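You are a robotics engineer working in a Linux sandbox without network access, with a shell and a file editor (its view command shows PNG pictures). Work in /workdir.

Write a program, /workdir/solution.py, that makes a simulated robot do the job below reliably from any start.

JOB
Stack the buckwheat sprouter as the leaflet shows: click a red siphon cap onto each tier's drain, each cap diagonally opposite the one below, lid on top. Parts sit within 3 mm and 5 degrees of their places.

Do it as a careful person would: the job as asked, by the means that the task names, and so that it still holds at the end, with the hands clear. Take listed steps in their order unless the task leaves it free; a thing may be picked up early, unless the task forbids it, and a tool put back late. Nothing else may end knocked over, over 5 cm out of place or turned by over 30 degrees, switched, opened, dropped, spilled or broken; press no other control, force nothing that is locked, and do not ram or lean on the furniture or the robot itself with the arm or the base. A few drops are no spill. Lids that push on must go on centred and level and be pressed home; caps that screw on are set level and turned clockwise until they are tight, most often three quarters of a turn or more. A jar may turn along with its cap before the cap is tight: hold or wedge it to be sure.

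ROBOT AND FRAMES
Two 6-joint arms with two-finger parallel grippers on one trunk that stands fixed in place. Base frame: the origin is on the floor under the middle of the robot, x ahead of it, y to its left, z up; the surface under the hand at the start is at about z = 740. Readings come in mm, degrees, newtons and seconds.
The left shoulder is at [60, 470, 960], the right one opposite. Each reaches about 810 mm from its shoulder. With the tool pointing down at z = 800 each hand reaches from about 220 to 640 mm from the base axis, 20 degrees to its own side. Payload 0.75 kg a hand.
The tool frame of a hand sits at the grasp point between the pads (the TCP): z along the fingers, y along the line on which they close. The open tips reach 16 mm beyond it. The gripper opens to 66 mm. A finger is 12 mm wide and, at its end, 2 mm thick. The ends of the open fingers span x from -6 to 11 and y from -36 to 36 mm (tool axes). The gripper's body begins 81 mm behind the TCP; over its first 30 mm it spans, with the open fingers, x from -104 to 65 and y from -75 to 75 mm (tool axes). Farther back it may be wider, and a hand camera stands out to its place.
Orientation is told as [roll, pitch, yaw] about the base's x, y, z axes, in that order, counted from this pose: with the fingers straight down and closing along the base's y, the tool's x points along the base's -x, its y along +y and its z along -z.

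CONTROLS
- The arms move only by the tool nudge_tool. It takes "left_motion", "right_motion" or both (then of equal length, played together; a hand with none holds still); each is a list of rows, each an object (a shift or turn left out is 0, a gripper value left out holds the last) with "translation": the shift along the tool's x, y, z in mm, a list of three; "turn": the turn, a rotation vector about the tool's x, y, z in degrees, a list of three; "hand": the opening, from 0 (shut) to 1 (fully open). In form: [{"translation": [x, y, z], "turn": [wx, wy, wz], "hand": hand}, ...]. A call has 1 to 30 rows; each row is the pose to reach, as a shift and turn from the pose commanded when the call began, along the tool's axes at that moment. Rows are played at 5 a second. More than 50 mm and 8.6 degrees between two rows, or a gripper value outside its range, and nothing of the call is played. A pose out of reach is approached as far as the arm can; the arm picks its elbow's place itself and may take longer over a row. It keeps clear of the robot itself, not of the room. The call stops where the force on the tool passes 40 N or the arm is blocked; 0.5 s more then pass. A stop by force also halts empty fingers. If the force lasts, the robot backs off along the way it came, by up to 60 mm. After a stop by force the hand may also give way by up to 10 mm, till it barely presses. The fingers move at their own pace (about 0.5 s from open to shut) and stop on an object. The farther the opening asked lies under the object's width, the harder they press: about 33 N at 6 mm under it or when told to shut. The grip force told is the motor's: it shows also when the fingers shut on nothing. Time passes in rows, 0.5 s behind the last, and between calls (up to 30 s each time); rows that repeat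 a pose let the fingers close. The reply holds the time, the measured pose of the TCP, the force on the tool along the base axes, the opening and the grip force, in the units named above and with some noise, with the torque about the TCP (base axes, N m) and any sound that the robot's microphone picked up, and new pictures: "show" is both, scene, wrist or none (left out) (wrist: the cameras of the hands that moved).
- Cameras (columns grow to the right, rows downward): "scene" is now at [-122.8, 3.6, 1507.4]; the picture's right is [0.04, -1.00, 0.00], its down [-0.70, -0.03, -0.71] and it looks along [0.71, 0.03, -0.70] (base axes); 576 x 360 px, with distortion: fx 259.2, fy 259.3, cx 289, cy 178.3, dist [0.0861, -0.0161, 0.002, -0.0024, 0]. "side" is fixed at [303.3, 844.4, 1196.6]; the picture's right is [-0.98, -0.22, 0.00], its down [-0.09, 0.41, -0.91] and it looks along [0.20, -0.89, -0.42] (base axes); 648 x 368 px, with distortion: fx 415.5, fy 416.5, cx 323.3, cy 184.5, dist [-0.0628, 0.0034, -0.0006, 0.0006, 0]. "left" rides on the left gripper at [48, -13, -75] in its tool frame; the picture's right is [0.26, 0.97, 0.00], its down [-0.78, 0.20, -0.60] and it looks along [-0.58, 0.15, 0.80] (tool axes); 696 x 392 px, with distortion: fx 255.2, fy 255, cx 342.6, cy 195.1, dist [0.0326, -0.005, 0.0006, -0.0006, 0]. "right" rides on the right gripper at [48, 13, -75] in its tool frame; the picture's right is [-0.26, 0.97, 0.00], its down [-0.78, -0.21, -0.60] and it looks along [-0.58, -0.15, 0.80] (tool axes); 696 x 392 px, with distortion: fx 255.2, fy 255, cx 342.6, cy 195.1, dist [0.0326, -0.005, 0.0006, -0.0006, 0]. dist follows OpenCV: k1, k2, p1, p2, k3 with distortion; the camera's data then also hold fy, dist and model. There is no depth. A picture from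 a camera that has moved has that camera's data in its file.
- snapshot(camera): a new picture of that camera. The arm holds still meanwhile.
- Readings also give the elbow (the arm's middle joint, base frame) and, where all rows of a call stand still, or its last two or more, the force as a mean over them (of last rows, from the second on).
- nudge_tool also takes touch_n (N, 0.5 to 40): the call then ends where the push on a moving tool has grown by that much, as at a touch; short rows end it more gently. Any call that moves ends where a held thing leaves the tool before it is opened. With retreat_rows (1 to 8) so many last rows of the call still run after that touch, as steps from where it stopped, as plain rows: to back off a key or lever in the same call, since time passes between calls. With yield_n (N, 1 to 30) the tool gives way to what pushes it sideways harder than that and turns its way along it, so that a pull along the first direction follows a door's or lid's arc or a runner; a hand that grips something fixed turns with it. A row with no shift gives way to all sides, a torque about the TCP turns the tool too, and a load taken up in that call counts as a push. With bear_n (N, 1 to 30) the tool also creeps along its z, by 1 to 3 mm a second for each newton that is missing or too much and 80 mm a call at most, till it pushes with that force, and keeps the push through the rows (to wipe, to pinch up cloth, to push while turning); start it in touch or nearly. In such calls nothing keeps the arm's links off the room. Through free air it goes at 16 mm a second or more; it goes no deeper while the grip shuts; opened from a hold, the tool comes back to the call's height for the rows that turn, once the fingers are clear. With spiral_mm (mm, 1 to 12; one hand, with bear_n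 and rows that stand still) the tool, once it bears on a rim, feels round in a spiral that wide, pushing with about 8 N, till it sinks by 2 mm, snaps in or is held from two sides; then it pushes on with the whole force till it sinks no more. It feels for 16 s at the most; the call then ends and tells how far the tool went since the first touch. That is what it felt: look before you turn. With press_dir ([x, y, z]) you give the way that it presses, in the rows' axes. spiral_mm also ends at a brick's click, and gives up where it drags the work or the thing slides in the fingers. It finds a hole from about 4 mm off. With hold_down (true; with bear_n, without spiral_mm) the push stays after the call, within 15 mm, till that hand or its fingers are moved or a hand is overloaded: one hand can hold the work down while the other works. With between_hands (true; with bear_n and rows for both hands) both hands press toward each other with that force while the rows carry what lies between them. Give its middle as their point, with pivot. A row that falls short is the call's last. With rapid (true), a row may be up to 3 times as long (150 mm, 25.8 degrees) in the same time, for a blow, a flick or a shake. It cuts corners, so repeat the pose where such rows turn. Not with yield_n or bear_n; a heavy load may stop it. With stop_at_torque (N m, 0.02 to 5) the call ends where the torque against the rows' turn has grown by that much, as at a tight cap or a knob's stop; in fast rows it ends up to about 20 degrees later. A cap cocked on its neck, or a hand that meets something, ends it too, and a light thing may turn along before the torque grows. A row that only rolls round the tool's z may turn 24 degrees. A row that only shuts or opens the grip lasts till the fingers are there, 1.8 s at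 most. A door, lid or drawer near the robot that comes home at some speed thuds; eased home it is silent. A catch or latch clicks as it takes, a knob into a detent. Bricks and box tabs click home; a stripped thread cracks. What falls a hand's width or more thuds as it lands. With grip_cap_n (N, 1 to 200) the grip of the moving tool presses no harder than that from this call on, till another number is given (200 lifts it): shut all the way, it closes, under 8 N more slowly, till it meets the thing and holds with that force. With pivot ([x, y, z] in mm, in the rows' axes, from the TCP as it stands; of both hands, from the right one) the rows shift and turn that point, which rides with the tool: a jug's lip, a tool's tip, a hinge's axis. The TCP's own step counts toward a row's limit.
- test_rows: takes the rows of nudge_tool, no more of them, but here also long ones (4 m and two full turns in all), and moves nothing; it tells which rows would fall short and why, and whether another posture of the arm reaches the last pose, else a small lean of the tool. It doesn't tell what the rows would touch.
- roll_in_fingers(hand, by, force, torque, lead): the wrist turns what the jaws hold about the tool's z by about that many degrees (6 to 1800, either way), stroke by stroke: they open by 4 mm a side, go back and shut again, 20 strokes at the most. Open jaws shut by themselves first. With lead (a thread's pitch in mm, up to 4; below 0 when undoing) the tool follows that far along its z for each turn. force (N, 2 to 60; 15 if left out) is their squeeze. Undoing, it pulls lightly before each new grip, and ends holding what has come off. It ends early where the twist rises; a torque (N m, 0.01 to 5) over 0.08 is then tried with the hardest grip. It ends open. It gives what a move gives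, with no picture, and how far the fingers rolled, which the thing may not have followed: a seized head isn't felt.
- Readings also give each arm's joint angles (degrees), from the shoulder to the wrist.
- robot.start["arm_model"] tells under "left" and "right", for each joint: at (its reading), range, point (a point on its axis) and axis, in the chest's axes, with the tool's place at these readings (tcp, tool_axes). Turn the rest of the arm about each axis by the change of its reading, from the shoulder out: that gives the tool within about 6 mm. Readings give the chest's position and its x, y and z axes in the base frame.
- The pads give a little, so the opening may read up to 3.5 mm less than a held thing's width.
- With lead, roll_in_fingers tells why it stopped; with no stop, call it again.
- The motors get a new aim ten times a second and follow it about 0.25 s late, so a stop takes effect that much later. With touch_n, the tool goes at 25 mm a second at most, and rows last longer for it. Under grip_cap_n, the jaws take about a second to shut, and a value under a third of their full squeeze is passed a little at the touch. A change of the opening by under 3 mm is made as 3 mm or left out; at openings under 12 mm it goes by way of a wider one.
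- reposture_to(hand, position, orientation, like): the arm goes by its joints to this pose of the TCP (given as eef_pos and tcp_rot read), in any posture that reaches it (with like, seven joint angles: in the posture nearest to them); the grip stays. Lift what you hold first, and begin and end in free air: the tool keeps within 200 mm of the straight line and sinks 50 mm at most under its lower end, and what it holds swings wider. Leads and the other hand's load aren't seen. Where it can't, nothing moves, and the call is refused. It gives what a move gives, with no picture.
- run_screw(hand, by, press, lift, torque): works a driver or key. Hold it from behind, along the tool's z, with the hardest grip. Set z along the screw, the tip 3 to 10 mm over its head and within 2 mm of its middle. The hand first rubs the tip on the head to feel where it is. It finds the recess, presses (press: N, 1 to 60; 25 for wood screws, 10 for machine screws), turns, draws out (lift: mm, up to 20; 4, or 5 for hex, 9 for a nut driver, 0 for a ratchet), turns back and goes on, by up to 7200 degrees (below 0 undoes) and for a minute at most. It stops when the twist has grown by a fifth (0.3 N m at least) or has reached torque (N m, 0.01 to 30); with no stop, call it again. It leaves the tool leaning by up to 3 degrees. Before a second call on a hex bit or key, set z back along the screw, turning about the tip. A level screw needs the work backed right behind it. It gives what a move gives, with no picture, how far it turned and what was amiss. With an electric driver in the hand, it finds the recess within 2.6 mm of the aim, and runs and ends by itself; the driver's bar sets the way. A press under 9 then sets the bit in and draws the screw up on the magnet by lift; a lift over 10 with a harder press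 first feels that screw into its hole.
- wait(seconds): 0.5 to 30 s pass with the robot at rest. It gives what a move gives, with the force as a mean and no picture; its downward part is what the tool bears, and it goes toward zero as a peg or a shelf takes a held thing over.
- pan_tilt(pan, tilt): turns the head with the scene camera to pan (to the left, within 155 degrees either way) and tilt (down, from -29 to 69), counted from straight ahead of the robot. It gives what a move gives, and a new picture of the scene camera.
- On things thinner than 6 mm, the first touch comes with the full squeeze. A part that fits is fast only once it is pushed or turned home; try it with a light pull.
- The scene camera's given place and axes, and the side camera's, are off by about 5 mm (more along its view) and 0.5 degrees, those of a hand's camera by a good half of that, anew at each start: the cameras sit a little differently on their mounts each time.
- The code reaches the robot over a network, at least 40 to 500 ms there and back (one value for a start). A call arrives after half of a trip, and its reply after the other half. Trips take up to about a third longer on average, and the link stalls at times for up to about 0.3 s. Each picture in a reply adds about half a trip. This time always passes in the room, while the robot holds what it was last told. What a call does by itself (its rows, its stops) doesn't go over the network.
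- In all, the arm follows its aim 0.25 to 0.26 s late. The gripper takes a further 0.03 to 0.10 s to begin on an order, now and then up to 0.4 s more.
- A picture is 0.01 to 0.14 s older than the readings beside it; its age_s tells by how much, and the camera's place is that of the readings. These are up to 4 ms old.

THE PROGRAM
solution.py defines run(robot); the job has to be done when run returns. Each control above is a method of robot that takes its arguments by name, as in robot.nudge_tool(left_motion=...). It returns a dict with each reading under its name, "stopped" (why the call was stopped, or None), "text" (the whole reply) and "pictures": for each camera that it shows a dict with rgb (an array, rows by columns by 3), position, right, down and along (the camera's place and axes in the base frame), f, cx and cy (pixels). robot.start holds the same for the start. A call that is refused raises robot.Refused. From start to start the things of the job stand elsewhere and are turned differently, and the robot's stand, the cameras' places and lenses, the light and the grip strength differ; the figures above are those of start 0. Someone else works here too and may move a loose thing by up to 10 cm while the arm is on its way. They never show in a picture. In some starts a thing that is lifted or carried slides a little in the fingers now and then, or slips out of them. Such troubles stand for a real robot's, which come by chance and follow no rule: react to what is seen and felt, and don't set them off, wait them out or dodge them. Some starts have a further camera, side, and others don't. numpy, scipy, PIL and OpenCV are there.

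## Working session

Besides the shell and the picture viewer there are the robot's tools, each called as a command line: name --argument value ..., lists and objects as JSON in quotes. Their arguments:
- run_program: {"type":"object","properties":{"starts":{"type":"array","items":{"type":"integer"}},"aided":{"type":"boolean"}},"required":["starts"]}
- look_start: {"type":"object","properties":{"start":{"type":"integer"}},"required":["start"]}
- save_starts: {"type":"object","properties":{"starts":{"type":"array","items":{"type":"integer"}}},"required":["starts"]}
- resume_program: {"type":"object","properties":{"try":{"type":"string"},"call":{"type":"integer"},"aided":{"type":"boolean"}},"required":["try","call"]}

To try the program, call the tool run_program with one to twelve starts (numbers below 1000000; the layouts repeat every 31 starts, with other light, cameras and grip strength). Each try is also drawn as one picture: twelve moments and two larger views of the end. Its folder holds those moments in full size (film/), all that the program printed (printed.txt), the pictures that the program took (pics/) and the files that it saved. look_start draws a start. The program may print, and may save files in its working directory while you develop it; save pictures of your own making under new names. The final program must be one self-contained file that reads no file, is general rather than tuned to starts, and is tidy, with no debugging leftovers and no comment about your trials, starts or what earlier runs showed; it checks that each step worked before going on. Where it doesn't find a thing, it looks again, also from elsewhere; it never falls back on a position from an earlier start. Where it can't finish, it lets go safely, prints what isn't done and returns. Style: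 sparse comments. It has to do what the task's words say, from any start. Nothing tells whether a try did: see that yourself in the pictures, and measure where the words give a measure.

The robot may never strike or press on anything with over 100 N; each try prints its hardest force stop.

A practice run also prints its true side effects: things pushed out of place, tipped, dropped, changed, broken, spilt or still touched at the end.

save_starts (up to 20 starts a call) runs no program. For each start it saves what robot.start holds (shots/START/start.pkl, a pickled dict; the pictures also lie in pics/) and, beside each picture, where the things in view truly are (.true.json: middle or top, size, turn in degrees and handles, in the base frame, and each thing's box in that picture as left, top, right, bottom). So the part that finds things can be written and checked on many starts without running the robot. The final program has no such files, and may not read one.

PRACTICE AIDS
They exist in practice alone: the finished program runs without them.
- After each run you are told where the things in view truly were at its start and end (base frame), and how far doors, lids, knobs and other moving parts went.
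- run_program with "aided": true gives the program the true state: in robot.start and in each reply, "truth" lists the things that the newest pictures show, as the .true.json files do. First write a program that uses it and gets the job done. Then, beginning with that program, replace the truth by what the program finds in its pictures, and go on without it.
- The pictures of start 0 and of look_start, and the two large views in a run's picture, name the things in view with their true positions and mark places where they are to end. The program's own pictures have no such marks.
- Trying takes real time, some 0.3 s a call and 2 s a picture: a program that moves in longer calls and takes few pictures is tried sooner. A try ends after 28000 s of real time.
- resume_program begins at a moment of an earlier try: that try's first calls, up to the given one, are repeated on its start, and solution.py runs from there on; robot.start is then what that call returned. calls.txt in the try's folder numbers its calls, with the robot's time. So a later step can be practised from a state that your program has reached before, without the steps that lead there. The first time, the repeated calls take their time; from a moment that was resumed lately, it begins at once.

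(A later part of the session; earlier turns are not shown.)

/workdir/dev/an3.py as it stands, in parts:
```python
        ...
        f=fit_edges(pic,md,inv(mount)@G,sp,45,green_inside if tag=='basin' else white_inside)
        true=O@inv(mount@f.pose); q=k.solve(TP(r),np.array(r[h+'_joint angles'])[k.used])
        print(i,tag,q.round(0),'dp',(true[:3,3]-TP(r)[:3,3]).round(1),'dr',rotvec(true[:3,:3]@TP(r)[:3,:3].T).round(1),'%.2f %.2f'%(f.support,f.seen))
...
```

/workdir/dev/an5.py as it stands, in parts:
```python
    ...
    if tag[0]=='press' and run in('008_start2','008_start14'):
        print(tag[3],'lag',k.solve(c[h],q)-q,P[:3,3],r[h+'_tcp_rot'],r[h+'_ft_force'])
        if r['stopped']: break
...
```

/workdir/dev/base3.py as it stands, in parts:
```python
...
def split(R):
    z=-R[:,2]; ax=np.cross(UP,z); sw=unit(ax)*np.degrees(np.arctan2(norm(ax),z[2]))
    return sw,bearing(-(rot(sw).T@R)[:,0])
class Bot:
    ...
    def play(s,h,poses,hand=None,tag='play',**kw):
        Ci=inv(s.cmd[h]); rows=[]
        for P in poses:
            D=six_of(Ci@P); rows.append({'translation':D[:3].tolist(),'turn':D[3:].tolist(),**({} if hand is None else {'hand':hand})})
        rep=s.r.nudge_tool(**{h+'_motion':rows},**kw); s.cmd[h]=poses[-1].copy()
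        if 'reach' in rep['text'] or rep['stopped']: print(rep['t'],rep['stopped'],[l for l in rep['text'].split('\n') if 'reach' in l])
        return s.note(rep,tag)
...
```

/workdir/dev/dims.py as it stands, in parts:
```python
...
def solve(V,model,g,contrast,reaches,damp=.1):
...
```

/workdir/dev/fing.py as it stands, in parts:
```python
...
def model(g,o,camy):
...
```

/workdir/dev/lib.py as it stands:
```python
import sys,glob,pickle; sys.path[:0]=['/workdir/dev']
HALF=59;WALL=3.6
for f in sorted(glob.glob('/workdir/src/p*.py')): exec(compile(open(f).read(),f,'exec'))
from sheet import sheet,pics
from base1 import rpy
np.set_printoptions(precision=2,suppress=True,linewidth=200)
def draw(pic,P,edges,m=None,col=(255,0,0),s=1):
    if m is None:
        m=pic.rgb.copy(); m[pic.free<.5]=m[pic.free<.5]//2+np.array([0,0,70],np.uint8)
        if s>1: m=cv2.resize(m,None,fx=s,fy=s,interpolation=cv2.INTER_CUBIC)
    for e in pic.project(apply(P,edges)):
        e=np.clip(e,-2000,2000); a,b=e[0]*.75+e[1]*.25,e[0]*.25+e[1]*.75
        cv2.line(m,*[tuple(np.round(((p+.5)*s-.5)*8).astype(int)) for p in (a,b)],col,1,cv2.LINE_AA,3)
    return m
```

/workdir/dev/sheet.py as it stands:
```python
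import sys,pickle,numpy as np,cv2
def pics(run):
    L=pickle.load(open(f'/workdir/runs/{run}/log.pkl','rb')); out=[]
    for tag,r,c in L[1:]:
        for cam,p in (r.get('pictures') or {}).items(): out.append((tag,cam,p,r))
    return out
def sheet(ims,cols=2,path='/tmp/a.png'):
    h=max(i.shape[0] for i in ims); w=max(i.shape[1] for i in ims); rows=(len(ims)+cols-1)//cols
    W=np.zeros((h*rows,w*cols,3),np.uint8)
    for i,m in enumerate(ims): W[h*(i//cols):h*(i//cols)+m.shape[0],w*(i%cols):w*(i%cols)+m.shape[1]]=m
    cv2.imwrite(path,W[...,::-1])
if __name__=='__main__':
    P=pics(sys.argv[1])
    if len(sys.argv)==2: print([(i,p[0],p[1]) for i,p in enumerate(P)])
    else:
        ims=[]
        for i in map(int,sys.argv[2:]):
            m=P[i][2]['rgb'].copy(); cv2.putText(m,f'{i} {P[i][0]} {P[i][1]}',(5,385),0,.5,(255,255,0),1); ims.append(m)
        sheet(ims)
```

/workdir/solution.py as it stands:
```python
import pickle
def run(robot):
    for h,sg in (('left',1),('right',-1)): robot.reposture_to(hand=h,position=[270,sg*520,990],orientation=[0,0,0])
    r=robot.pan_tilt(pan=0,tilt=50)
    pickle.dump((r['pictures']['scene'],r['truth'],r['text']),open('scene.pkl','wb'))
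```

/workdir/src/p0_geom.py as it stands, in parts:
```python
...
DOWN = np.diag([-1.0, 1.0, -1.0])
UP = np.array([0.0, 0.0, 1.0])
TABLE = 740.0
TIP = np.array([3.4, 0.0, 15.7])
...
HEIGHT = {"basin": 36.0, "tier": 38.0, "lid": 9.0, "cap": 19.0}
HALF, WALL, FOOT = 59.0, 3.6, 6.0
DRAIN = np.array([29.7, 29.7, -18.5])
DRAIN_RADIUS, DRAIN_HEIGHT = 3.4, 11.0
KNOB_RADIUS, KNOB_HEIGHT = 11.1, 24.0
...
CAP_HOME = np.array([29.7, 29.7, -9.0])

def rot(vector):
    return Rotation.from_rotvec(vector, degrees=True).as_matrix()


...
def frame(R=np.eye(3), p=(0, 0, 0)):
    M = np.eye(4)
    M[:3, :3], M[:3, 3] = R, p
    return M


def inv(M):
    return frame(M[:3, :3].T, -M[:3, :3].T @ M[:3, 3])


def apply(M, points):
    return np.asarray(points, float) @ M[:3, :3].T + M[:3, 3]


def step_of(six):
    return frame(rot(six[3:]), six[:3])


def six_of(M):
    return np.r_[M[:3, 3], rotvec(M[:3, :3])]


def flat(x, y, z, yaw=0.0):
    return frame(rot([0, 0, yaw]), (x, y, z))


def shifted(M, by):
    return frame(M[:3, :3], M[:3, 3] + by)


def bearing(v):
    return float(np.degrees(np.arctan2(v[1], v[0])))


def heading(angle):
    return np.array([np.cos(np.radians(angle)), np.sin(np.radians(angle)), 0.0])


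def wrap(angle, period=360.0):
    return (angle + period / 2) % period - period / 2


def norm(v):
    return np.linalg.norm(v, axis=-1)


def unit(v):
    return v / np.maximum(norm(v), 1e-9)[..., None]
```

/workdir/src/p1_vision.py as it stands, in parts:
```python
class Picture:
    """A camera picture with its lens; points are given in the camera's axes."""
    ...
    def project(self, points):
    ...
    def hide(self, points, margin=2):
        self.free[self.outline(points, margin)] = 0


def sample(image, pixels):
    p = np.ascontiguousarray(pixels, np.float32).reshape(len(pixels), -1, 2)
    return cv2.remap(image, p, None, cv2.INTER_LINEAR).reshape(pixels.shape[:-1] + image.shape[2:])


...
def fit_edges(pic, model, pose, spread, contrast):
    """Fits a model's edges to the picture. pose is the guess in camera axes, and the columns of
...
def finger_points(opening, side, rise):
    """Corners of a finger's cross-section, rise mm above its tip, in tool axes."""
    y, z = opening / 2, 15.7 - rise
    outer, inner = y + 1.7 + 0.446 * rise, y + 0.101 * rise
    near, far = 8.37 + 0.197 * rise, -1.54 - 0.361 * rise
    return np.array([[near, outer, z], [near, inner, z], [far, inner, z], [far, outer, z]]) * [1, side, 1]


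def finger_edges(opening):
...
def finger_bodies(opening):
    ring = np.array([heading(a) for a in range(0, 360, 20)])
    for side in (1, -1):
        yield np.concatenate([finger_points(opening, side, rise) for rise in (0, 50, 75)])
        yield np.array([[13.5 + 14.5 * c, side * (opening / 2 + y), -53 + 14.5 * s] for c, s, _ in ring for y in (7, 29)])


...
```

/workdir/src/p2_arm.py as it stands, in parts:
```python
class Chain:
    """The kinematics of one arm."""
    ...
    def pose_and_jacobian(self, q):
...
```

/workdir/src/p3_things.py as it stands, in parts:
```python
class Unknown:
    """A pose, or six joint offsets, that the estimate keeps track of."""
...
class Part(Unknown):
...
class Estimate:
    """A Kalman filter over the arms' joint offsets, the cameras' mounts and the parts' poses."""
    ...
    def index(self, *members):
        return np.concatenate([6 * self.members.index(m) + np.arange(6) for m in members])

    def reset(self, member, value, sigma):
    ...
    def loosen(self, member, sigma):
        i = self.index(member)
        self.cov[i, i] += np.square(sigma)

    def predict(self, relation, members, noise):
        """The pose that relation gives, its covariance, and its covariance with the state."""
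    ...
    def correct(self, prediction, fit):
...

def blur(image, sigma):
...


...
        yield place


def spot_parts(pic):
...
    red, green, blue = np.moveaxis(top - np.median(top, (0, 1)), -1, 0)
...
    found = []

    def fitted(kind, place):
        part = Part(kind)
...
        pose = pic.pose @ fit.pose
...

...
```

View /tmp/a.png

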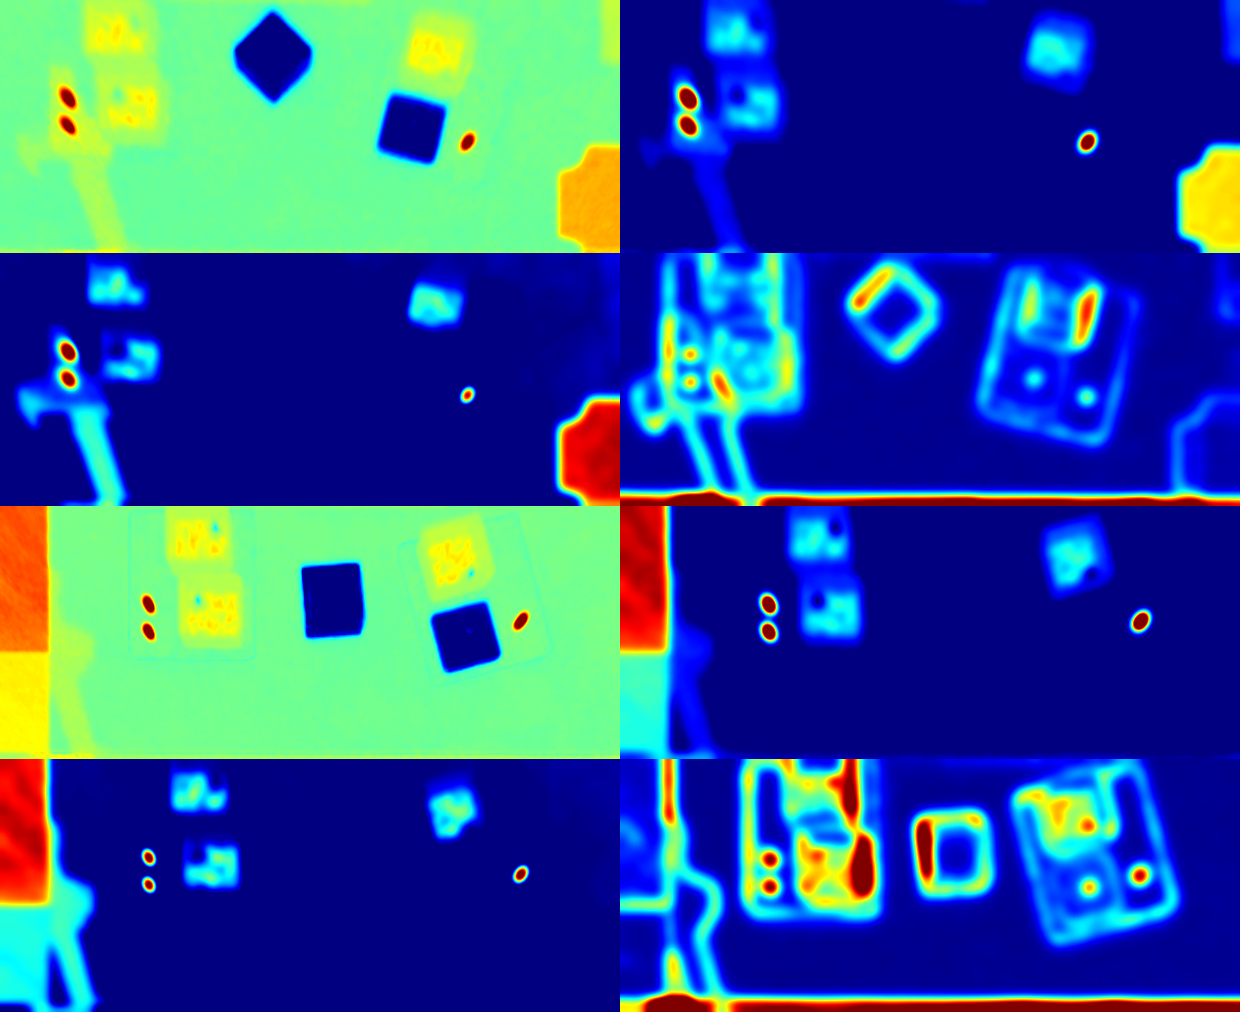

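```bash
cd /workdir; python3 - <<'E'
s=open('src/p3_things.py').read()
s=s[:s.index("def blobs(")]+'''def blur(image, sigma):
    return cv2.GaussianBlur(image.astype(np.float32), (0, 0), sigma, borderType=cv2.BORDER_CONSTANT)


def peaks(image, places, least, apart):
    while image.max() > least:
        place = places.reshape(-1, 2)[image.argmax()]
        image = image * (norm(places - place) > apart)
        yield place


def spot_parts(pic):
    """Rough poses, by kind and best first, of the parts that lie on the table in an overview picture."""
    x, y = np.meshgrid(np.arange(210, 740, 2.0), np.arange(-640, 640, 2.0), indexing="ij")
    places, ground = np.stack([x, y], -1), np.stack([x, y, np.full_like(x, TABLE + 14)], -1)
    top = np.log(sample(pic.smooth, pic.project(apply(inv(pic.pose), ground))) + 8)
    red, green, blue = np.moveaxis(top - np.median(top, (0, 1)), -1, 0)
    warmth = blur(red - green, 1)
    found = []

    def fitted(kind, place):
        part = Part(kind)
        z = TABLE + 2 + part.height
        fit = max((fit_edges(pic, part.edges, inv(pic.pose) @ flat(*place, z, yaw), np.diag([10, 10, 2, 0.5, 0.5, 12]),
                             part.contrast) for yaw in (0, 30, 60)), key=lambda f: f.score)
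        pose = pic.pose @ fit.pose
        return fit.support, kind, flat(*pose[:2, 3], z, bearing(pose[:3, 0]))

    for place in peaks(blur(warmth < -0.25, 20), places, 0.5, 110):
        found.append(fitted("basin", place))
        found.append(fitted("lid", place))
    for place in peaks(blur((warmth > 0.04) & (warmth < 0.2) & (red > -0.7), 18), places, 0.5, 100):
        found.append(fitted("tier", place))
    spots = cv2.morphologyEx(warmth, cv2.MORPH_TOPHAT, np.ones((25, 25)))
    for place in peaks(np.minimum(blur(spots, 2), warmth), places, 0.3, 26):
        found.append((1.0, "cap", flat(*place, TABLE + 3 + HEIGHT["cap"])))
    return found
'''
open('src/p3_things.py','w').write(s)
E
cd dev; cat > sc2.py <<'E'
from lib import *
import time
S=pickle.load(open('scenes.pkl','rb'))
K={'sprouting tier':'tier','sprouter lid':'lid','sprouter drip basin':'basin','siphon cap':'cap'}
for n,p,t in S:
    t0=time.time(); F=spot_parts(Picture(p)); T=[a for a in t if a['name'] in K]; o=[]
    for s,k,P in F:
        a=min(T,key=lambda a:norm(np.array(a['centre'][:2])-P[:2,3])); d=P[:2,3]-a['centre'][:2]
        o.append(f"{k[0]}/{K[a['name']][0]} "+('' if k=='cap' else f"{s:.2f} ")+f"{d[0]:.0f},{d[1]:.0f}"+('' if k=='cap' else f",{wrap(bearing(P[:3,0])-a['yaw'],90):.0f}"))
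    print(n[5:],f'{time.time()-t0:.1f}s','|'.join(o))
E
python3 sc2.py
```

```text
1 0.8s b/b 0.30 2,4,0|l/b 0.42 25,4,-0|b/l 0.49 -18,14,-0|l/l 0.83 3,6,-0|t/t 0.44 1,7,-4|t/t 0.52 7,4,-0|t/t 0.58 7,8,-0|t/c 0.22 -18,138,7|t/c 0.28 -113,251,6|t/c 0.26 -188,250,7|c/c 3,7|c/c 1,6|c/c 3,7
15 1.0s b/b 0.26 -14,13,2|l/b 0.38 8,10,2|b/l 0.48 -31,28,-0|l/l 0.83 -12,15,-0|t/c 0.22 -125,262,9|t/t 0.44 -11,11,2|t/t 0.53 -9,11,0|t/t 0.51 -11,14,-0|t/c 0.17 -76,176,-21|t/c 0.27 -206,262,8|t/c 0.25 -205,149,9|c/c -12,10|c/c -15,19|c/c -15,9
18 1.0s b/b 0.33 -3,5,1|l/b 0.41 -8,11,0|b/l 0.49 -20,10,-0|l/l 0.83 -0,5,-0|t/t 0.62 -4,7,-0|t/t 0.70 -0,7,-0|t/t 0.64 3,7,1|t/c 0.25 -35,88,-0|t/c 0.12 -106,-9,26|c/c -6,4|c/c -2,7|c/c -7,4
19 0.6s b/b 0.31 1,6,0|l/b 0.43 25,9,0|b/l 0.53 -20,17,-0|l/l 0.82 1,10,0|t/t 0.48 8,9,-3|t/t 0.54 3,9,2|t/t 0.55 10,11,-0|t/t 0.19 60,-364,13|c/c 6,10|c/c -2,12|c/c 5,10
21 0.5s b/b 0.29 10,-2,1|l/b 0.38 4,-2,-0|b/l 0.48 -11,4,0|l/l 0.78 8,-3,0|t/t 0.47 15,-5,0|t/t 0.45 12,2,-0|t/t 0.52 8,3,-1|c/c 7,4|c/c 8,-5|c/c 3,1
25 0.8s b/b 0.29 -1,3,1|l/b 0.39 -4,7,0|b/l 0.53 -21,16,0|l/l 0.84 -1,3,0|t/c 0.24 -119,238,7|t/t 0.53 3,1,1|t/t 0.47 2,4,1|t/t 0.57 1,5,1|t/c 0.18 -68,156,-6|t/c 0.28 -197,238,5|c/c -2,4|c/c -3,4|c/c -2,4
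3 1.0s b/b 0.28 -1,0,0|l/b 0.37 20,-4,-1|b/l 0.47 -20,15,-0|l/l 0.82 -1,2,-0|t/c 0.22 -114,243,7|t/t 0.43 9,3,1|t/t 0.47 2,0,1|t/t 0.52 6,4,-1|t/c 0.20 -216,242,7|t/c 0.13 -2,211,9|c/c -3,4|c/c 3,3|c/c 2,3
4 1.1s b/b 0.35 5,4,-0|l/b 0.41 27,0,-0|b/l 0.47 -14,17,-0|l/l 0.86 6,6,0|t/c 0.23 -109,239,0|t/t 0.52 9,3,-1|t/t 0.63 10,3,0|t/t 0.60 7,3,0|t/c 0.15 -50,157,-23|t/c 0.20 -212,279,3|c/c 1,9|c/c 6,0|c/c 7,0
7 1.1s b/b 0.31 0,2,-1|l/b 0.44 22,-2,-1|b/l 0.47 -21,15,0|l/l 0.82 -1,3,0|t/c 0.27 -116,220,1|t/t 0.54 2,1,0|t/t 0.45 6,2,-0|t/t 0.56 6,2,0|t/c 0.22 13,106,2|t/c 0.18 -192,187,3|t/c 0.30 -3,219,2|c/c -4,6|c/c 1,1|c/c 2,1
11 0.7s b/b 0.34 -5,-9,-1|l/b 0.49 17,-8,-1|b/l 0.50 -22,2,-0|l/l 0.85 -3,-7,-0|t/t 0.55 -2,-9,-1|t/t 0.47 -6,-10,-1|t/t 0.57 -1,-9,0|t/c 0.20 -188,-240,-14|c/c -6,-12|c/c -6,-6|c/c -7,-12
30 0.8s b/b 0.30 -2,-6,0|l/b 0.48 -7,-8,-1|b/l 0.48 -17,8,-0|l/l 0.82 2,-5,-0|t/c 0.27 -120,195,-1|t/t 0.51 4,-6,-1|t/t 0.53 1,-10,1|t/t 0.45 -3,-11,1|t/c 0.29 -8,194,0|c/c 0,-4|c/c -3,-13|c/c -4,-14
0 0.5s b/b 0.32 14,-2,0|l/b 0.40 38,-5,0|b/l 0.51 -7,6,-1|l/l 0.82 13,-2,-0|t/t 0.57 20,3,-0|t/t 0.65 17,3,0|t/t 0.60 17,-5,0|c/c 13,2|c/c 10,0|c/c 12,1
2 0.6s b/b 0.30 -2,-3,-1|l/b 0.41 -4,5,-1|b/l 0.51 -22,8,-0|l/l 0.83 -2,-2,-1|t/t 0.57 2,-4,0|t/t 0.51 6,2,-1|t/t 0.64 4,2,1|t/c 0.27 -122,260,1|c/c -1,0|c/c -5,-1|c/c 0,0
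14 0.7s b/b 0.30 11,-2,0|l/b 0.39 32,-3,0|b/l 0.50 -4,9,1|l/l 0.81 16,-1,0|t/t 0.50 14,4,1|t/t 0.54 21,-2,0|t/t 0.56 14,2,1|t/c 0.30 -115,231,1|t/c 0.18 7,85,0|c/c 7,0|c/c 8,0|c/c 15,-2
23 0.5s b/b 0.32 7,5,-0|l/b 0.39 32,5,-1|b/l 0.49 -16,13,0|l/l 0.82 5,6,0|t/t 0.59 12,9,-0|t/t 0.61 9,4,0|t/t 0.66 10,8,1|c/c 5,7|c/c 5,6|c/c 3,7
```

```bash
cd /workdir; python3 - <<'E'
s=open('src/p3_things.py').read()
s=s[:s.index("def spot_parts(")]+'''def spot_parts(pic):
    """Kinds and rough poses of the parts that lie on the table in an overview picture."""
    def fitted(kind, place):
        part = Part(kind)
        z = TABLE + 2 + part.height
        fit = max((fit_edges(pic, part.edges, inv(pic.pose) @ flat(*place, z, yaw), np.diag([10, 10, 2, 0.5, 0.5, 12]),
                             part.contrast) for yaw in (0, 30, 60)), key=lambda f: f.score)
        pose = pic.pose @ fit.pose
        return fit.support, flat(*pose[:2, 3], z, bearing(pose[:3, 0]))

    x, y = np.meshgrid(np.arange(210, 740, 2.0), np.arange(-640, 640, 2.0), indexing="ij")
    places = np.stack([x, y], -1)
    pixels = pic.project(apply(inv(pic.pose), np.stack([x, y, np.full_like(x, TABLE + 14)], -1)))
    top, free = np.log(sample(pic.smooth, pixels) + 8), sample(pic.free, pixels) > 0.99
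    red, green, _ = np.moveaxis(top - np.median(top[free], 0), -1, 0)
    warmth = blur((red - green) * free, 1)

    for place in peaks(blur(warmth < -0.25, 20), places, 0.5, 110):
        support, pose = fitted("lid", place)
        yield ("lid", pose) if support > 0.63 else ("basin", fitted("basin", place)[1])
    for place in peaks(blur((warmth > 0.04) & (warmth < 0.2) & (red > -0.7), 18), places, 0.5, 100):
        support, pose = fitted("tier", place)
        if support > 0.35:
            yield "tier", pose
    spots = cv2.morphologyEx(warmth, cv2.MORPH_TOPHAT, np.ones((25, 25)))
    for place in peaks(np.minimum(blur(spots, 2), warmth), places, 0.3, 26):
        yield "cap", flat(*place, TABLE + 3 + HEIGHT["cap"])
'''
open('src/p3_things.py','w').write(s)
s=open('src/p0_geom.py').read()
s="import itertools\n\n"+s
s=s.replace('''def rot(vector):''','''class Setback(Exception):
    """A step did not work out."""


def rot(vector):''')
s=s.replace('''def bearing(v):''','''def raised(M, by):
    return shifted(M, by * UP)


def bearing(v):''')
open('src/p0_geom.py','w').write(s)
E
cat > src/p4_motion.py <<'E'


class Arm:
    """Moves one arm by true tool poses, allowing for its joint offsets and its friction."""

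    REACH, WRIST, WIDE = 602.0, 200.0, 66.0
    SAG = np.array([0, -1.3, -0.32, 0, 0, 0])
    STICK = np.array([0.13, 1.12, 0.45, 0.2, 0.22, 0.15])
    DRIFT = np.array([0.05, 0.06, 0.08, 0.12, 0.12, 0.12])

    def __init__(self, robot, name, estimate):
        self.robot, self.name, self.estimate = robot, name, estimate
        self.chain = Chain(robot.start, name)
        self.shoulder = self.chain.points[1]
        self.side = np.sign(self.shoulder[1])
        self.home = frame(DOWN, self.shoulder + [210, 50 * self.side, 30])
        self.lag = np.array([self.SAG, self.SAG + self.STICK, self.SAG - self.STICK])
        self.load = None
        self.read(robot.start)
        self.aim = self.chain.pose(self.q)
        self.lens = Picture(robot.start["pictures"][name])
        self.mount = estimate.reset(Unknown(), inv(self.aim) @ self.lens.pose, [2.5, 2.5, 3, 0.3, 0.3, 0.3])
        usual = frame(DOWN, [450, 200 * self.side, TABLE + 80])
        J = self.chain.pose_and_jacobian(self.chain.solve(usual, self.seed(usual)))[1][:3]
        prior = np.linalg.inv(np.diag(np.array([2, 1.2, 1.5, 4, 2.5, 3]) ** -2) + J.T @ J / 25)
        self.offsets = estimate.reset(Unknown(), np.zeros(6), np.linalg.cholesky(prior))
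        self.looked_from = self.q

    def read(self, reply):
        def reading(key):
            return np.array(reply[f"{self.name}_{key}"], float)

        pose = frame(Rotation.from_euler("xyz", reading("tcp_rot"), degrees=True).as_matrix() @ DOWN, reading("eef_pos"))
        rough = reading("joint angles")[self.chain.used]
        fine = self.chain.solve(pose, rough)
        self.q = rough if fine is None else fine
        self.opening, self.force, self.text = float(reading("opening")), reading("ft_force"), reply.get("text", "")

    def tool(self):
        return self.chain.pose(self.q + self.offsets.value)

    def eye(self):
        return self.tool() @ self.mount.value

    def polar(self, pose):
        """Bearing, radius and height about the shoulder, then the tool's lean and spin."""
        offset = pose[:3, 3] - self.shoulder
        R = rot([0, 0, -bearing(offset)]) @ pose[:3, :3] @ DOWN
        axis = np.cross(UP, R[:, 2])
        lean = unit(axis) * np.degrees(np.arctan2(norm(axis), R[2, 2]))
        return np.array([bearing(offset), norm(offset[:2]), offset[2], *lean[:2], bearing(rot(-lean) @ R[:, 0])])

    def unpolar(self, v):
        R = rot([0, 0, v[0]]) @ rot([v[3], v[4], 0]) @ rot([0, 0, v[5]]) @ DOWN
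        return frame(R, self.shoulder + v[1] * heading(v[0]) + v[2] * UP)

    def seed(self, pose):
        v, sense = self.polar(pose), np.sign(self.chain.axes[0, 2])
        return np.array([sense * v[0], 40, 70, 0, 70, -sense * v[5]])

    def stretch(self, pose):
        return norm(pose[:3, 3] - self.WRIST * pose[:3, 2] - self.shoulder)

    def strain(self, pose):
        spin = wrap(bearing(-pose[:3, 0]) - bearing(pose[:3, 3] - self.shoulder))
        return (max(0, self.stretch(pose) - 555) / 25) ** 3 + (spin / 120) ** 2 + (spin / 150) ** 10

    def joints_for(self, pose, near=None, spare=0):
        if self.stretch(pose) > self.REACH - spare:
            return None
        q = self.chain.solve(pose, self.seed(pose) if near is None else near + self.offsets.value)
        if q is None or q[4] < 12 + spare:
            return None
        q = q - self.offsets.value
        low, high = self.chain.range.T
        return q if (q > low + 3).all() and (q < high - 3).all() and abs(q[5]) < 169 - spare else None

    def reaches(self, *poses):
        return all(self.joints_for(pose, spare=4) is not None for pose in poses)

    def line(self, start, goal):
        a, b = self.polar(start), self.polar(goal)
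        d = b - a
        count = max(norm(goal[:3, 3] - start[:3, 3]) / 25, norm([d[3], d[4], d[0] + d[5]]) / 7, 1)
        return [self.unpolar(v) for v in np.linspace(a, b, int(np.ceil(count)) + 1)[1:]]

    def play(self, aims, opening=None, **options):
        """Commands these poses, as they would be read, one after the other."""
        poses, last = [], self.aim
        for aim in aims:
            step = six_of(inv(last) @ aim)
            count = int(max(norm(step[:3]) / 48, norm(step[3:]) / 8.3)) + 1
            poses += [last @ step_of(step * (i + 1) / count) for i in range(count)]
            last = aim
        hand = {} if opening is None else {"hand": float(min(1, opening / self.WIDE))}
        for first in range(0, len(poses), 30):
            batch = poses[first:first + 30]
            steps = [six_of(inv(self.aim) @ pose) for pose in batch]
            rows = [{"translation": s[:3].tolist(), "turn": s[3:].tolist(), **hand} for s in steps]
            reply = self.robot.nudge_tool(**{f"{self.name}_motion": rows}, **options)
            self.read(reply)
            self.aim = self.chain.pose(self.q) if reply["stopped"] else batch[-1]
            if reply["stopped"]:
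                raise Setback(f"the {self.name} arm was stopped: {reply['stopped']}")

    def follow(self, path, opening=None, free=True):
        q, aims = self.q, []
        for pose in path:
            ahead = self.joints_for(pose, q)
            if ahead is None:
                raise Setback(f"the {self.name} arm cannot reach {pose[:3, 3].round()}")
            sense = np.where(np.abs(ahead - q) > 0.04, np.sign(ahead - q), 0).astype(int)
            q = ahead
            aims.append(q + self.lag[sense, range(6)])
        self.play([self.chain.pose(a) for a in aims + [aims[-1], aims[-1], q + self.lag[0]]], opening)
        if free:
            self.lag[sense, range(6)] += 0.2 * np.clip(q - self.q, -0.6, 0.6)
            self.lag[0] = self.lag[1:].mean(0)

    def glide(self, goal, opening=None, free=True):
        self.follow(self.line(self.tool(), goal), opening, free)

    def settle(self, goal, within, tries=5):
        for _ in range(tries):
            self.glide(goal)
            miss = apply(self.tool(), TIP) - apply(goal, TIP)
            if norm(miss * [1, 1, 0.4]) < within:
                return

    def set_opening(self, opening):
        self.play([self.aim] * 2, opening)

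    def go_home(self):
        self.read(self.robot.reposture_to(hand=self.name, position=self.home[:3, 3].tolist(), orientation=[0, 0, 0]))
        self.aim = self.home

    def picture(self):
        reply = self.robot.snapshot(camera=self.name)
        self.read(reply)
        self.estimate.loosen(self.offsets, self.DRIFT * np.sqrt(min(norm(self.q - self.looked_from) / 20, 2)))
        self.looked_from = self.q
        pic = Picture(reply["pictures"][self.name])
        pic.pose = self.eye()
        return pic

    def hide_fingers(self, pic, opening):
        for body in finger_bodies(opening):
            pic.hide(apply(inv(self.mount.value), body), 1)

    def hide_load(self, pic):
        if self.load:
            pic.hide(apply(inv(self.mount.value) @ self.load.value, self.load.hull()), 3)

    def calibrate_camera(self):
        """Finds how the camera sits on its mount from the outline of the open fingers."""
        pic = self.picture()
        prediction = self.estimate.predict(lambda: inv(self.mount.value), [self.mount], [0.3] * 3 + [0.2] * 3)
        edges = finger_edges(self.opening)
        fit = fit_edges(pic, lambda eye: edges, prediction[0], np.linalg.cholesky(prediction[1]), dark_inside)
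        if fit.support > 0.7:
            self.estimate.correct(prediction, fit)
        return fit.support > 0.7


def hand_points(opening):
    """Points on the fingers, the camera and the gripper's body, in tool axes."""
    fingers = [finger_points(opening, side, rise) for side in (1, -1) for rise in (0, 20, 40, 60)]
    camera = list(itertools.product((35, 65), (-30, 0, 30), (-62,)))
    body = list(itertools.product((-104, -60, -20, 20, 65), (-75, -25, 25, 75), (-81,)))
    return np.concatenate(fingers + [camera, body])


def grips(part):
    """Ways to hold a part: the tool's pose in the part's axes, and how awkward that is."""
    def grip(turn, pad, spin=0, tilt=0):
        R = rot([0, 0, spin]) @ rot([0, -tilt, 0]) @ DOWN
        return flat(0, 0, 0, turn) @ frame(R, pad - R @ TIP)

    if part.kind == "cap":
        return [(grip(turn, -12.5 * UP), 0) for turn in range(0, 360, 30)]
    if part.kind == "lid":
        return [(grip(turn, 7 * UP), 0) for turn in range(0, 360, 90)]
    return [(grip(turn, [HALF - WALL / 2, -along * np.sign(spin), -19], spin, tilt), abs(along - 18) / 20 + tilt / 10)
            for turn in range(0, 360, 90) for spin in (90, -90)
            for along, tilt in ((18, 0), (0, 0), (22, 12), (22, 24), (18, 36))]


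GAPE = {"basin": 24.0, "tier": 20.0, "lid": 44.0, "cap": 34.0}
GRIPPED = {"basin": (0.8, 6), "tier": (0.8, 6), "lid": (18, 25), "cap": (11, 17)}
E
cat > src/p5_job.py <<'E'


class Bench:
    """The two arms and what they know of the parts: looking, moving about, taking and letting go."""

    FIT_NOISE = [0.3, 0.3, 0.5, 0.25, 0.25, 0.15]
    SUPPORT = {"basin": 0.25, "tier": 0.33, "lid": 0.45, "cap": 0.45}

    def __init__(self, robot):
        self.robot, self.estimate = robot, Estimate()
        self.arms = [Arm(robot, name, self.estimate) for name in ("left", "right")]
        self.loose, self.stack = [], []
        self.active = None

    def lift_needed(self, points, margin, ignore=None):
        """How far these points must rise to clear the trays and the parts by the margin."""
        lift = TABLE + 11 - points[:, 2].min()
        for part in self.loose + self.stack:
            if part.holder or part is ignore:
                continue
            local = apply(inv(part.value), points)
            sizes = [(part.half, 0)] + [(KNOB_RADIUS, KNOB_HEIGHT)] * (part.kind == "lid")
            for half, top in sizes:
                over = np.abs(local[:, :2]).max(1) < half + margin
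                lift = max(lift, top - local[over, 2].min(initial=1e3))
        return lift + margin

    def bulk(self, arm):
        if not arm.load:
            return hand_points(arm.WIDE)
        hull = arm.load.hull()
        return np.concatenate([hand_points(arm.opening), apply(arm.load.value, np.r_[hull, hull * [0.5, 0.5, 1]])])

    def park(self):
        arm, self.active = self.active, None
        if arm:
            self.travel_over(arm, raised(arm.home, -20), arm.WIDE)
            arm.go_home()

    def travel(self, arm, goal, opening=None):
        if self.active is not arm:
            self.park()
            self.active = arm
        self.travel_over(arm, goal, opening)

    def travel_over(self, arm, goal, opening):
        bulk, start = self.bulk(arm), arm.tool()
        track = [start] + arm.line(start, goal)
        heights = np.array([p[2, 3] + max(0, self.lift_needed(apply(p, bulk), 16)) for p in track])
        heights[1:-1] = np.maximum.reduce([heights[:-2], heights[1:-1], heights[2:]])
        heights = np.minimum(np.maximum.accumulate(heights), np.maximum.accumulate(heights[::-1])[::-1])
        path = [start]
        for pose in [raised(p, z - p[2, 3]) for p, z in zip(track, heights)] + [goal]:
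            if not np.allclose(pose, path[-1], atol=1e-3):
                path += arm.line(path[-1], pose)
        arm.follow(path[1:] or [goal], opening)

    def viewpoints(self, arm, part, near):
        """Tool poses, turned like near and not far from it, from which the part shows well."""
        lens = arm.lens
        lens.free[:] = 1
        arm.hide_fingers(lens, arm.opening if arm.load else arm.WIDE)
        arm.hide_load(lens)
        across = np.arange(-180, 181, 20.0)
        shifts = np.array(list(itertools.product(across, across, np.arange(30, 170, 20.0))))
        marks = part.hull()
        marks = apply(inv(near @ arm.mount.value), apply(part.value, marks[:len(marks) // 2]) - shifts[:, None])
        shown = sample(blur(lens.free, 25 if part.kind == "cap" else 8) ** 2, lens.project(marks)).mean(1)
        cost = 0.002 * norm(marks).mean(1) + 0.001 * norm(shifts) - shown
        bulk, used = self.bulk(arm), []
        for shift in shifts[np.argsort(cost)[:600]]:
            pose = shifted(near, shift)
            if all(norm(shift - other) > 45 for other in used) and self.lift_needed(apply(pose, bulk), 16) <= 0 \
                    and arm.reaches(pose):
                used.append(shift)
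                yield pose

    def measure(self, arm, pic, part):
        prediction = self.estimate.predict(lambda: inv(arm.eye()) @ part.pose(), [arm.offsets, arm.mount, part],
                                           self.FIT_NOISE)
        fit = fit_edges(pic, part.edges, prediction[0], np.linalg.cholesky(prediction[1]), part.contrast)
        good = fit.support > self.SUPPORT[part.kind] and fit.seen > 0.12
        if good:
            self.estimate.correct(prediction, fit)
        return good

    def glance(self, arm):
        """Takes a picture with the hand's camera and checks in it how the load sits."""
        pic = arm.picture()
        arm.hide_fingers(pic, arm.opening)
        if arm.load:
            self.estimate.loosen(arm.load, [1, 1, 1, 1, 1, 1])
            if not self.measure(arm, pic, arm.load):
                raise Setback(f"the {arm.load.kind} does not sit in the fingers")
            arm.hide_load(pic)
        return pic

    def look(self, arm, part, near):
        for pose in itertools.islice(self.viewpoints(arm, part, near), 2):
            self.travel(arm, pose, None if arm.load else arm.WIDE)
            pic = self.glance(arm)
            if self.measure(arm, pic, part):
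                return pic
        raise Setback(f"the {part.kind} is not where it was")

    def over(self, arm, part, spin=0):
        """A tool pose at the part, leaning outward where the part is far away."""
        v = arm.polar(frame(DOWN, part.value[:3, 3]))
        return arm.unpolar([*v[:3], 0, -np.clip((v[1] - 580) / 4, 0, 35), spin])

    def nearest_arm(self, part):
        return min(self.arms, key=lambda arm: norm(arm.shoulder - part.value[:3, 3]))

    def inspect(self, part, spin=0):
        arm = self.nearest_arm(part)
        pic = self.look(arm, part, self.over(arm, part, spin))
        if part.kind == "tier":
            view = inv(arm.eye()) @ part.value
            green = [greenness(pic, view @ frame(quarter)) for quarter in QUARTERS]
            self.estimate.reset(part, part.value @ frame(QUARTERS[np.argmax(green)]), [3, 3, 1.5, 0.2, 0.2, 2])

    def survey(self):
        self.park()
        pic = Picture(self.robot.pan_tilt(pan=0, tilt=50)["pictures"]["scene"])
        for part in self.stack:
            pic.hide(apply(inv(pic.pose) @ part.value, part.hull()), 4)
        self.loose = [self.estimate.reset(Part(kind), pose, [12, 12, 2, 0.2, 0.2, 4]) for kind, pose in spot_parts(pic)]

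    def take(self, arm, part, grip):
        self.look(arm, part, part.value @ grip)
        self.travel(arm, raised(part.value @ grip, 36), arm.WIDE)
        if not self.measure(arm, self.glance(arm), part):
            raise Setback(f"the {part.kind} is not under the hand")
        goal = part.value @ grip
        arm.glide(raised(goal, 26), GAPE[part.kind])
        arm.settle(goal, 1.3, 3)
        arm.set_opening(0)
        low, high = GRIPPED[part.kind]
        if not low < arm.opening < high:
            raise Setback(f"the fingers missed the {part.kind}")
        self.estimate.reset(part, inv(arm.tool()) @ part.value, [1, 1, 1, 1, 1, 1])
        part.holder, arm.load = arm, part
        arm.glide(raised(goal, 30))
        self.glance(arm)

    def release(self, arm):
        part = arm.load
        pose = part.pose()
        arm.set_opening(arm.opening + (7 if part.kind == "cap" else 14))
        part.holder, arm.load = None, None
        self.estimate.reset(part, pose, [3, 3, 3, 2, 2, 2])
        arm.glide(raised(arm.tool(), 40))


def greenness(pic, view):
    """How green the place of a tier's drain is; view is the tier's pose in camera axes."""
    points = DRAIN + list(itertools.product((-1.5, 0, 1.5), (-1.5, 0, 1.5), (-1, -3)))
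    red, green, _ = np.log(sample(pic.smooth, pic.project(apply(view, points))).mean(0) + 8)
    return green - red


class Job(Bench):
    SITE = (320.0, 0.0)

    def parts(self, kind):
        return [part for part in self.loose if part.kind == kind]

    def options(self, parts, base, seats):
        """Ways to bring one of the parts to one of the seats on the base, easiest first."""
        found = []
        for part, arm in itertools.product(parts, self.arms):
            for grip, awkward in grips(part):
                start = arm.strain(part.value @ grip)
                found += [(awkward + start + arm.strain(base @ seat @ grip), arm, part, grip, seat) for seat in seats]
        return sorted(found, key=lambda option: option[0])

    def choose(self, parts, base, seats):
        for _, arm, part, grip, seat in self.options(parts, base, seats):
            start, end = part.value @ grip, base @ seat @ grip
            hand = apply(start, hand_points(GAPE[part.kind]))
            if self.lift_needed(hand[hand[:, 2] > TABLE + 15], 2, part) <= 0 \
                    and arm.reaches(start, raised(start, 50), end, raised(end, 45)):
                return arm, part, grip, seat
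        raise Setback("no hand can bring the part to its place")

    def get_ready(self):
        for arm in self.arms:
            arm.go_home()
        self.survey()
        for arm in self.arms:
            self.travel(arm, flat(self.SITE[0] - 20, 120 * arm.side, TABLE + 110, -70 * arm.side) @ frame(DOWN), arm.WIDE)
            arm.calibrate_camera()
            mine = sorted((p for p in self.loose if p.kind in ("tier", "lid") and self.nearest_arm(p) is arm),
                          key=lambda p: norm(p.value[:3, 3] - arm.shoulder))
            for spin in (0, 60, -60):
                self.look(arm, mine[0], self.over(arm, mine[0], spin))
            for part in mine:
                self.inspect(part)

    def fetch_basin(self):
        site = flat(*self.SITE, TABLE + HEIGHT["basin"])
        self.inspect(self.parts("basin")[0])
        arm, basin, grip, seat = self.choose(self.parts("basin"), site, [frame(q) for q in QUARTERS])
        self.take(arm, basin, grip)
        self.travel(arm, raised(site @ seat @ inv(basin.value), 25))
        self.glance(arm)
        arm.glide(raised(site @ seat @ inv(basin.value), -2), free=False)
        self.release(arm)
        self.look(arm, basin, self.over(arm, basin))
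        self.add_to_stack(basin, site[2, 3])

    def add_to_stack(self, part, z):
        self.estimate.reset(part, flat(*part.value[:2, 3], z, bearing(part.value[:3, 0])), [3, 3, 1, 0.2, 0.2, 2])
        self.loose.remove(part)
        self.stack.append(part)

    def stack_tier(self):
        top, tiers = self.stack[-1], self.parts("tier")

        def seat(turn):
            return flat(0, 0, HEIGHT["tier"] - FOOT, turn)

        effort = {(tier, turn): self.options([tier], top.value, [seat(turn)])[0][0]
                  for tier in tiers for turn in range(0, 360, 90)}

        def total(plan):
            order, turn = plan
            return norm(order[0].value[:2, 3] - top.value[:2, 3]) / 30 * (top.kind == "basin") \
                + sum(effort[tier, (turn + 180 * i) % 360] for i, tier in enumerate(order))

        turns = range(0, 360, 90) if top.kind == "basin" else [180]
        order, turn = min(itertools.product(itertools.permutations(tiers), turns), key=total)
        self.nest(*self.choose(order[:1], top.value, [seat(turn)]))

    def put_lid(self):
        seats = [flat(0, 0, HEIGHT["lid"] - FOOT, turn) for turn in range(0, 360, 90)]
        self.nest(*self.choose(self.parts("lid"), self.stack[-1].value, seats))

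    def nest(self, arm, part, grip, seat):
        top = self.stack[-1]

        def goal(above):
            return raised(top.value @ seat @ inv(part.value), above)

        self.take(arm, part, grip)
        self.look(arm, top, goal(0))
        self.travel(arm, goal(FOOT + 17))
        self.glance(arm)
        arm.settle(goal(FOOT + 4), 0.8)
        arm.glide(goal(-4), free=False)
        mark("lowered", arm, part, top.value @ seat)
        self.release(arm)
        self.look(arm, part, self.over(arm, part))
        mark("placed", arm, part, top.value @ seat)
        self.add_to_stack(part, (top.value @ seat)[2, 3])

    def fit_cap(self):
        tier = self.stack[-1]
        seats = [flat(*CAP_HOME, turn) for turn in range(0, 360, 30)]
        arm, cap, grip, seat = self.choose(self.parts("cap"), tier.value, seats)

        def goal(above):
            return raised(tier.value @ seat @ inv(cap.value), above)

        self.take(arm, cap, grip)
        self.look(arm, tier, goal(0))
        self.travel(arm, goal(45))
        self.measure(arm, self.glance(arm), tier)
        arm.settle(goal(DRAIN_HEIGHT + 4), 0.6)
        self.glance(arm)
        arm.glide(goal(0), free=False)
        mark("lowered", arm, cap, tier.value @ seat)
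        q = arm.q
        for push in (1, 2, 3, 4):
            arm.play([arm.chain.pose(q + arm.lag[0] + [0, 1 + push, 0.3 * push, 0, 0, 0])] * 2)
            mark(f"push{push}", arm, cap, tier.value @ seat)
            if arm.force[2] > 27:
                break
        self.glance(arm)
        arm.play([arm.chain.pose(arm.q + arm.lag[0])] * 2)
        self.release(arm)
        pic = self.look(arm, tier, self.over(arm, tier))
        self.measure(arm, pic, cap)
        mark("placed", arm, cap, tier.value @ seat)
        self.loose.remove(cap)

    def build(self):
        self.get_ready()
        self.fetch_basin()
        for _ in range(3):
            self.stack_tier()
            self.fit_cap()
        self.put_lid()
        self.park()


def run(robot):
    Job(robot).build()
E
cat > dev/hook.py <<'E'


# ---- development hook ----
import pickle, traceback, time
_L = {'calls': [], 'fits': [], 'pics': [], 'notes': []}
np.set_printoptions(precision=1, suppress=True, linewidth=200)
_K = {'sprouting tier': 'tier', 'sprouter lid': 'lid', 'sprouter drip basin': 'basin', 'siphon cap': 'cap'}
def note(*a):
    _L['notes'].append(f"#{len(_L['calls'])} " + ' '.join(map(str, a)))
def _truth(part):
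    T = [t for t in (_L.get('truth') or []) if _K.get(t['name']) == part.kind]
    if not T: return ''
    t = min(T, key=lambda t: norm(np.array(t['centre']) - apply(part.pose(), [0, 0, -part.height / 2])))
    return f"true {t['centre'][:2]} {t['foot_top_z']} y{t['yaw']} t{t['tilt']}"
def mark(tag, arm, part, target):
    e = six_of(inv(target) @ part.pose()); e[:3] = target[:3, :3] @ e[:3]
    note(tag, arm.name[0], part.kind, e, 'F', arm.force, 'o', arm.opening, _truth(part) if tag == 'placed' else '')
class _Proxy:
    def __init__(s, r): s.r = r; s.start = r.start; s.Refused = r.Refused
    def __getattr__(s, n):
        def call(**kw):
            rep = getattr(s.r, n)(**kw)
            _L['calls'].append((n, kw, {k: v for k, v in rep.items() if k != 'pictures'}))
            if rep.get('pictures'): _L['truth'] = rep.get('truth')
            for l in rep['text'].split('\n'):
                if not l.startswith(('left', 'right', 't:', 'chest', 'head', 'taken', 'truth')) and l.strip(): note('  |', l[:260])
            return rep
        return call
_fit = fit_edges
def fit_edges(pic, model, pose, spread, contrast):
    f = _fit(pic, model, pose, spread, contrast)
    if pic.rgb.shape[1] > 600:
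        if not hasattr(pic, 'no'):
            pic.no = len(_L['pics']); _L['pics'].append(dict(rgb=pic.rgb, focal=pic.focal, centre=pic.centre, dist=pic.dist, pose=pic.pose))
        d = six_of(inv(pose) @ f.pose); x = np.linalg.lstsq(spread, d, rcond=None)[0]
        note(f"  fit{len(_L['fits'])} {contrast.__name__[:-7]} sup {f.support:.2f} seen {f.seen:.2f} chi {norm(x):.1f}", d)
        _L['fits'].append(dict(pic=pic.no, call=len(_L['calls']), guess=pose, pose=f.pose, spread=spread, info=f.info, edges=model(inv(f.pose)[:3, 3]), free=np.packbits(pic.free > .5), contrast=contrast.__name__, support=f.support, seen=f.seen, kind=getattr(getattr(model, '__self__', None), 'kind', ''), held=bool(getattr(getattr(model, '__self__', None), 'holder', None))))
    return f
def _wrap(cls, name, show=None):
    f = getattr(cls, name)
    def g(*a, **k):
        if not show: note(name.upper())
        r = f(*a, **k)
        if show: note(name, show(r, *a))
        return r
    setattr(cls, name, g)
for _n in ('fetch_basin', 'stack_tier', 'fit_cap', 'put_lid', 'survey', 'release'): _wrap(Job, _n)
_wrap(Job, 'choose', lambda r, job, parts, base, *a: f"{r[0].name} {r[2].kind} {r[2].value[:3, 3]} from {r[0].polar(r[2].value @ r[3])} to {r[0].polar(base @ r[-1] @ r[3])}" if False else f"{r[0].name} {r[1].kind} {r[1].value[:3, 3]} from {r[0].polar(r[1].value @ r[2])} to {r[0].polar(base @ r[3] @ r[2])}")
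_init = Setback.__init__
def _sb(s, *a): note('SETBACK', *a); _init(s, *a)
Setback.__init__ = _sb
_ji = Job.__init__
def _jinit(s, r): _L['job'] = s; _ji(s, r)
Job.__init__ = _jinit
_run = run
def run(robot):
    t0 = time.process_time()
    try: _run(_Proxy(robot))
    except Exception: note(traceback.format_exc()); print('EXC', traceback.format_exc()[-200:])
    finally:
        job = _L.pop('job', None)
        for a in job.arms: note(a.name, 'offsets', a.offsets.value, 'mount', a.mount.value[:3, 3], 'lag', a.lag[1:].round(2).tolist())
        note('cpu', round(time.process_time() - t0))
        _L['start'] = {k: v for k, v in robot.start.items() if k != 'pictures'}
        open('notes.txt', 'w').write('\n'.join(_L['notes']) + '\n'); pickle.dump(_L, open('log.pkl', 'wb'))
E
cat > mk.sh <<'E'
#!/bin/bash
# ./mk.sh dev [extra.py] | final
cd /workdir; if [ "$1" = final ]; then cat src/p*.py > solution.py; else cat src/p*.py dev/hook.py $2 > solution.py; fi; python3 -c "import solution"; rm -rf __pycache__
E
chmod +x mk.sh; ./mk.sh dev; sed -i '/^HALF=59/d' dev/lib.py
cd dev; python3 - <<'E'
from lib import *
class R: start=pickle.load(open('../shots/0/start.pkl','rb'))
for n in('left','right'):
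    a=Arm(R,n,Estimate()); print(a.chain.range.T, a.q, a.seed(a.tool()), a.polar(a.tool()), np.abs(a.unpolar(a.polar(a.tool()))-a.tool()).max())
    for v in ([-40*a.side,500,-150,0,0,130],[-40*a.side,500,-150,0,-20,-130]): P=a.unpolar(v); print(a.seed(P),a.joints_for(P))
    print(a.joints_for(raised(a.home,-20)),a.joints_for(a.home), np.sqrt(np.diag(a.estimate.cov)))
E
```

```text
[[-175. -104.    2. -175. -105. -175.]
 [ 175.   70.  178.  175.  126.  175.]] [39.49  2.78 87.58  0.11 90.39 39.42] [39.51 40.   70.    0.   70.   39.51] [-39.51 371.46  95.2   -0.07   0.72  39.51] 2.842170943040401e-14
[ 40.  40.  70.   0.  70. 130.] [ 40.02  39.5   79.16   0.04  61.3  129.92]
[  40.   40.   70.    0.   70. -130.] [  40.02   29.99   99.91   -0.05   30.07 -130.  ]
[-13.37 -24.65 131.66  -0.    73.03 -13.44] [-13.37 -25.75 128.52  -0.    77.27 -13.44] [2.5  2.5  3.   0.3  0.3  0.3  1.23 0.73 1.08 3.29 1.73 3.  ]
[[-175. -104.    2. -175. -105. -175.]
 [ 175.   70.  178.  175.  126.  175.]] [53.21 22.67 71.42 -0.02 86.52 53.19] [53.21 40.   70.    0.   70.   53.21] [ 53.21 467.73  32.8   -0.06   0.58 -53.21] 1.4210854715202004e-14
[  40.   40.   70.    0.   70. -130.] [  39.98   39.51   79.16   -0.04   61.31 -130.02]
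[ 40.  40.  70.   0.  70. 130.] [ 39.97  30.    99.9    0.08  30.08 129.89]
[-13.42 -24.62 131.65  -0.01  73.02 -13.44] [-13.42 -25.73 128.52  -0.01  77.25 -13.44] [2.5  2.5  3.   0.3  0.3  0.3  1.23 0.73 1.08 3.29 1.73 3.  ]
```

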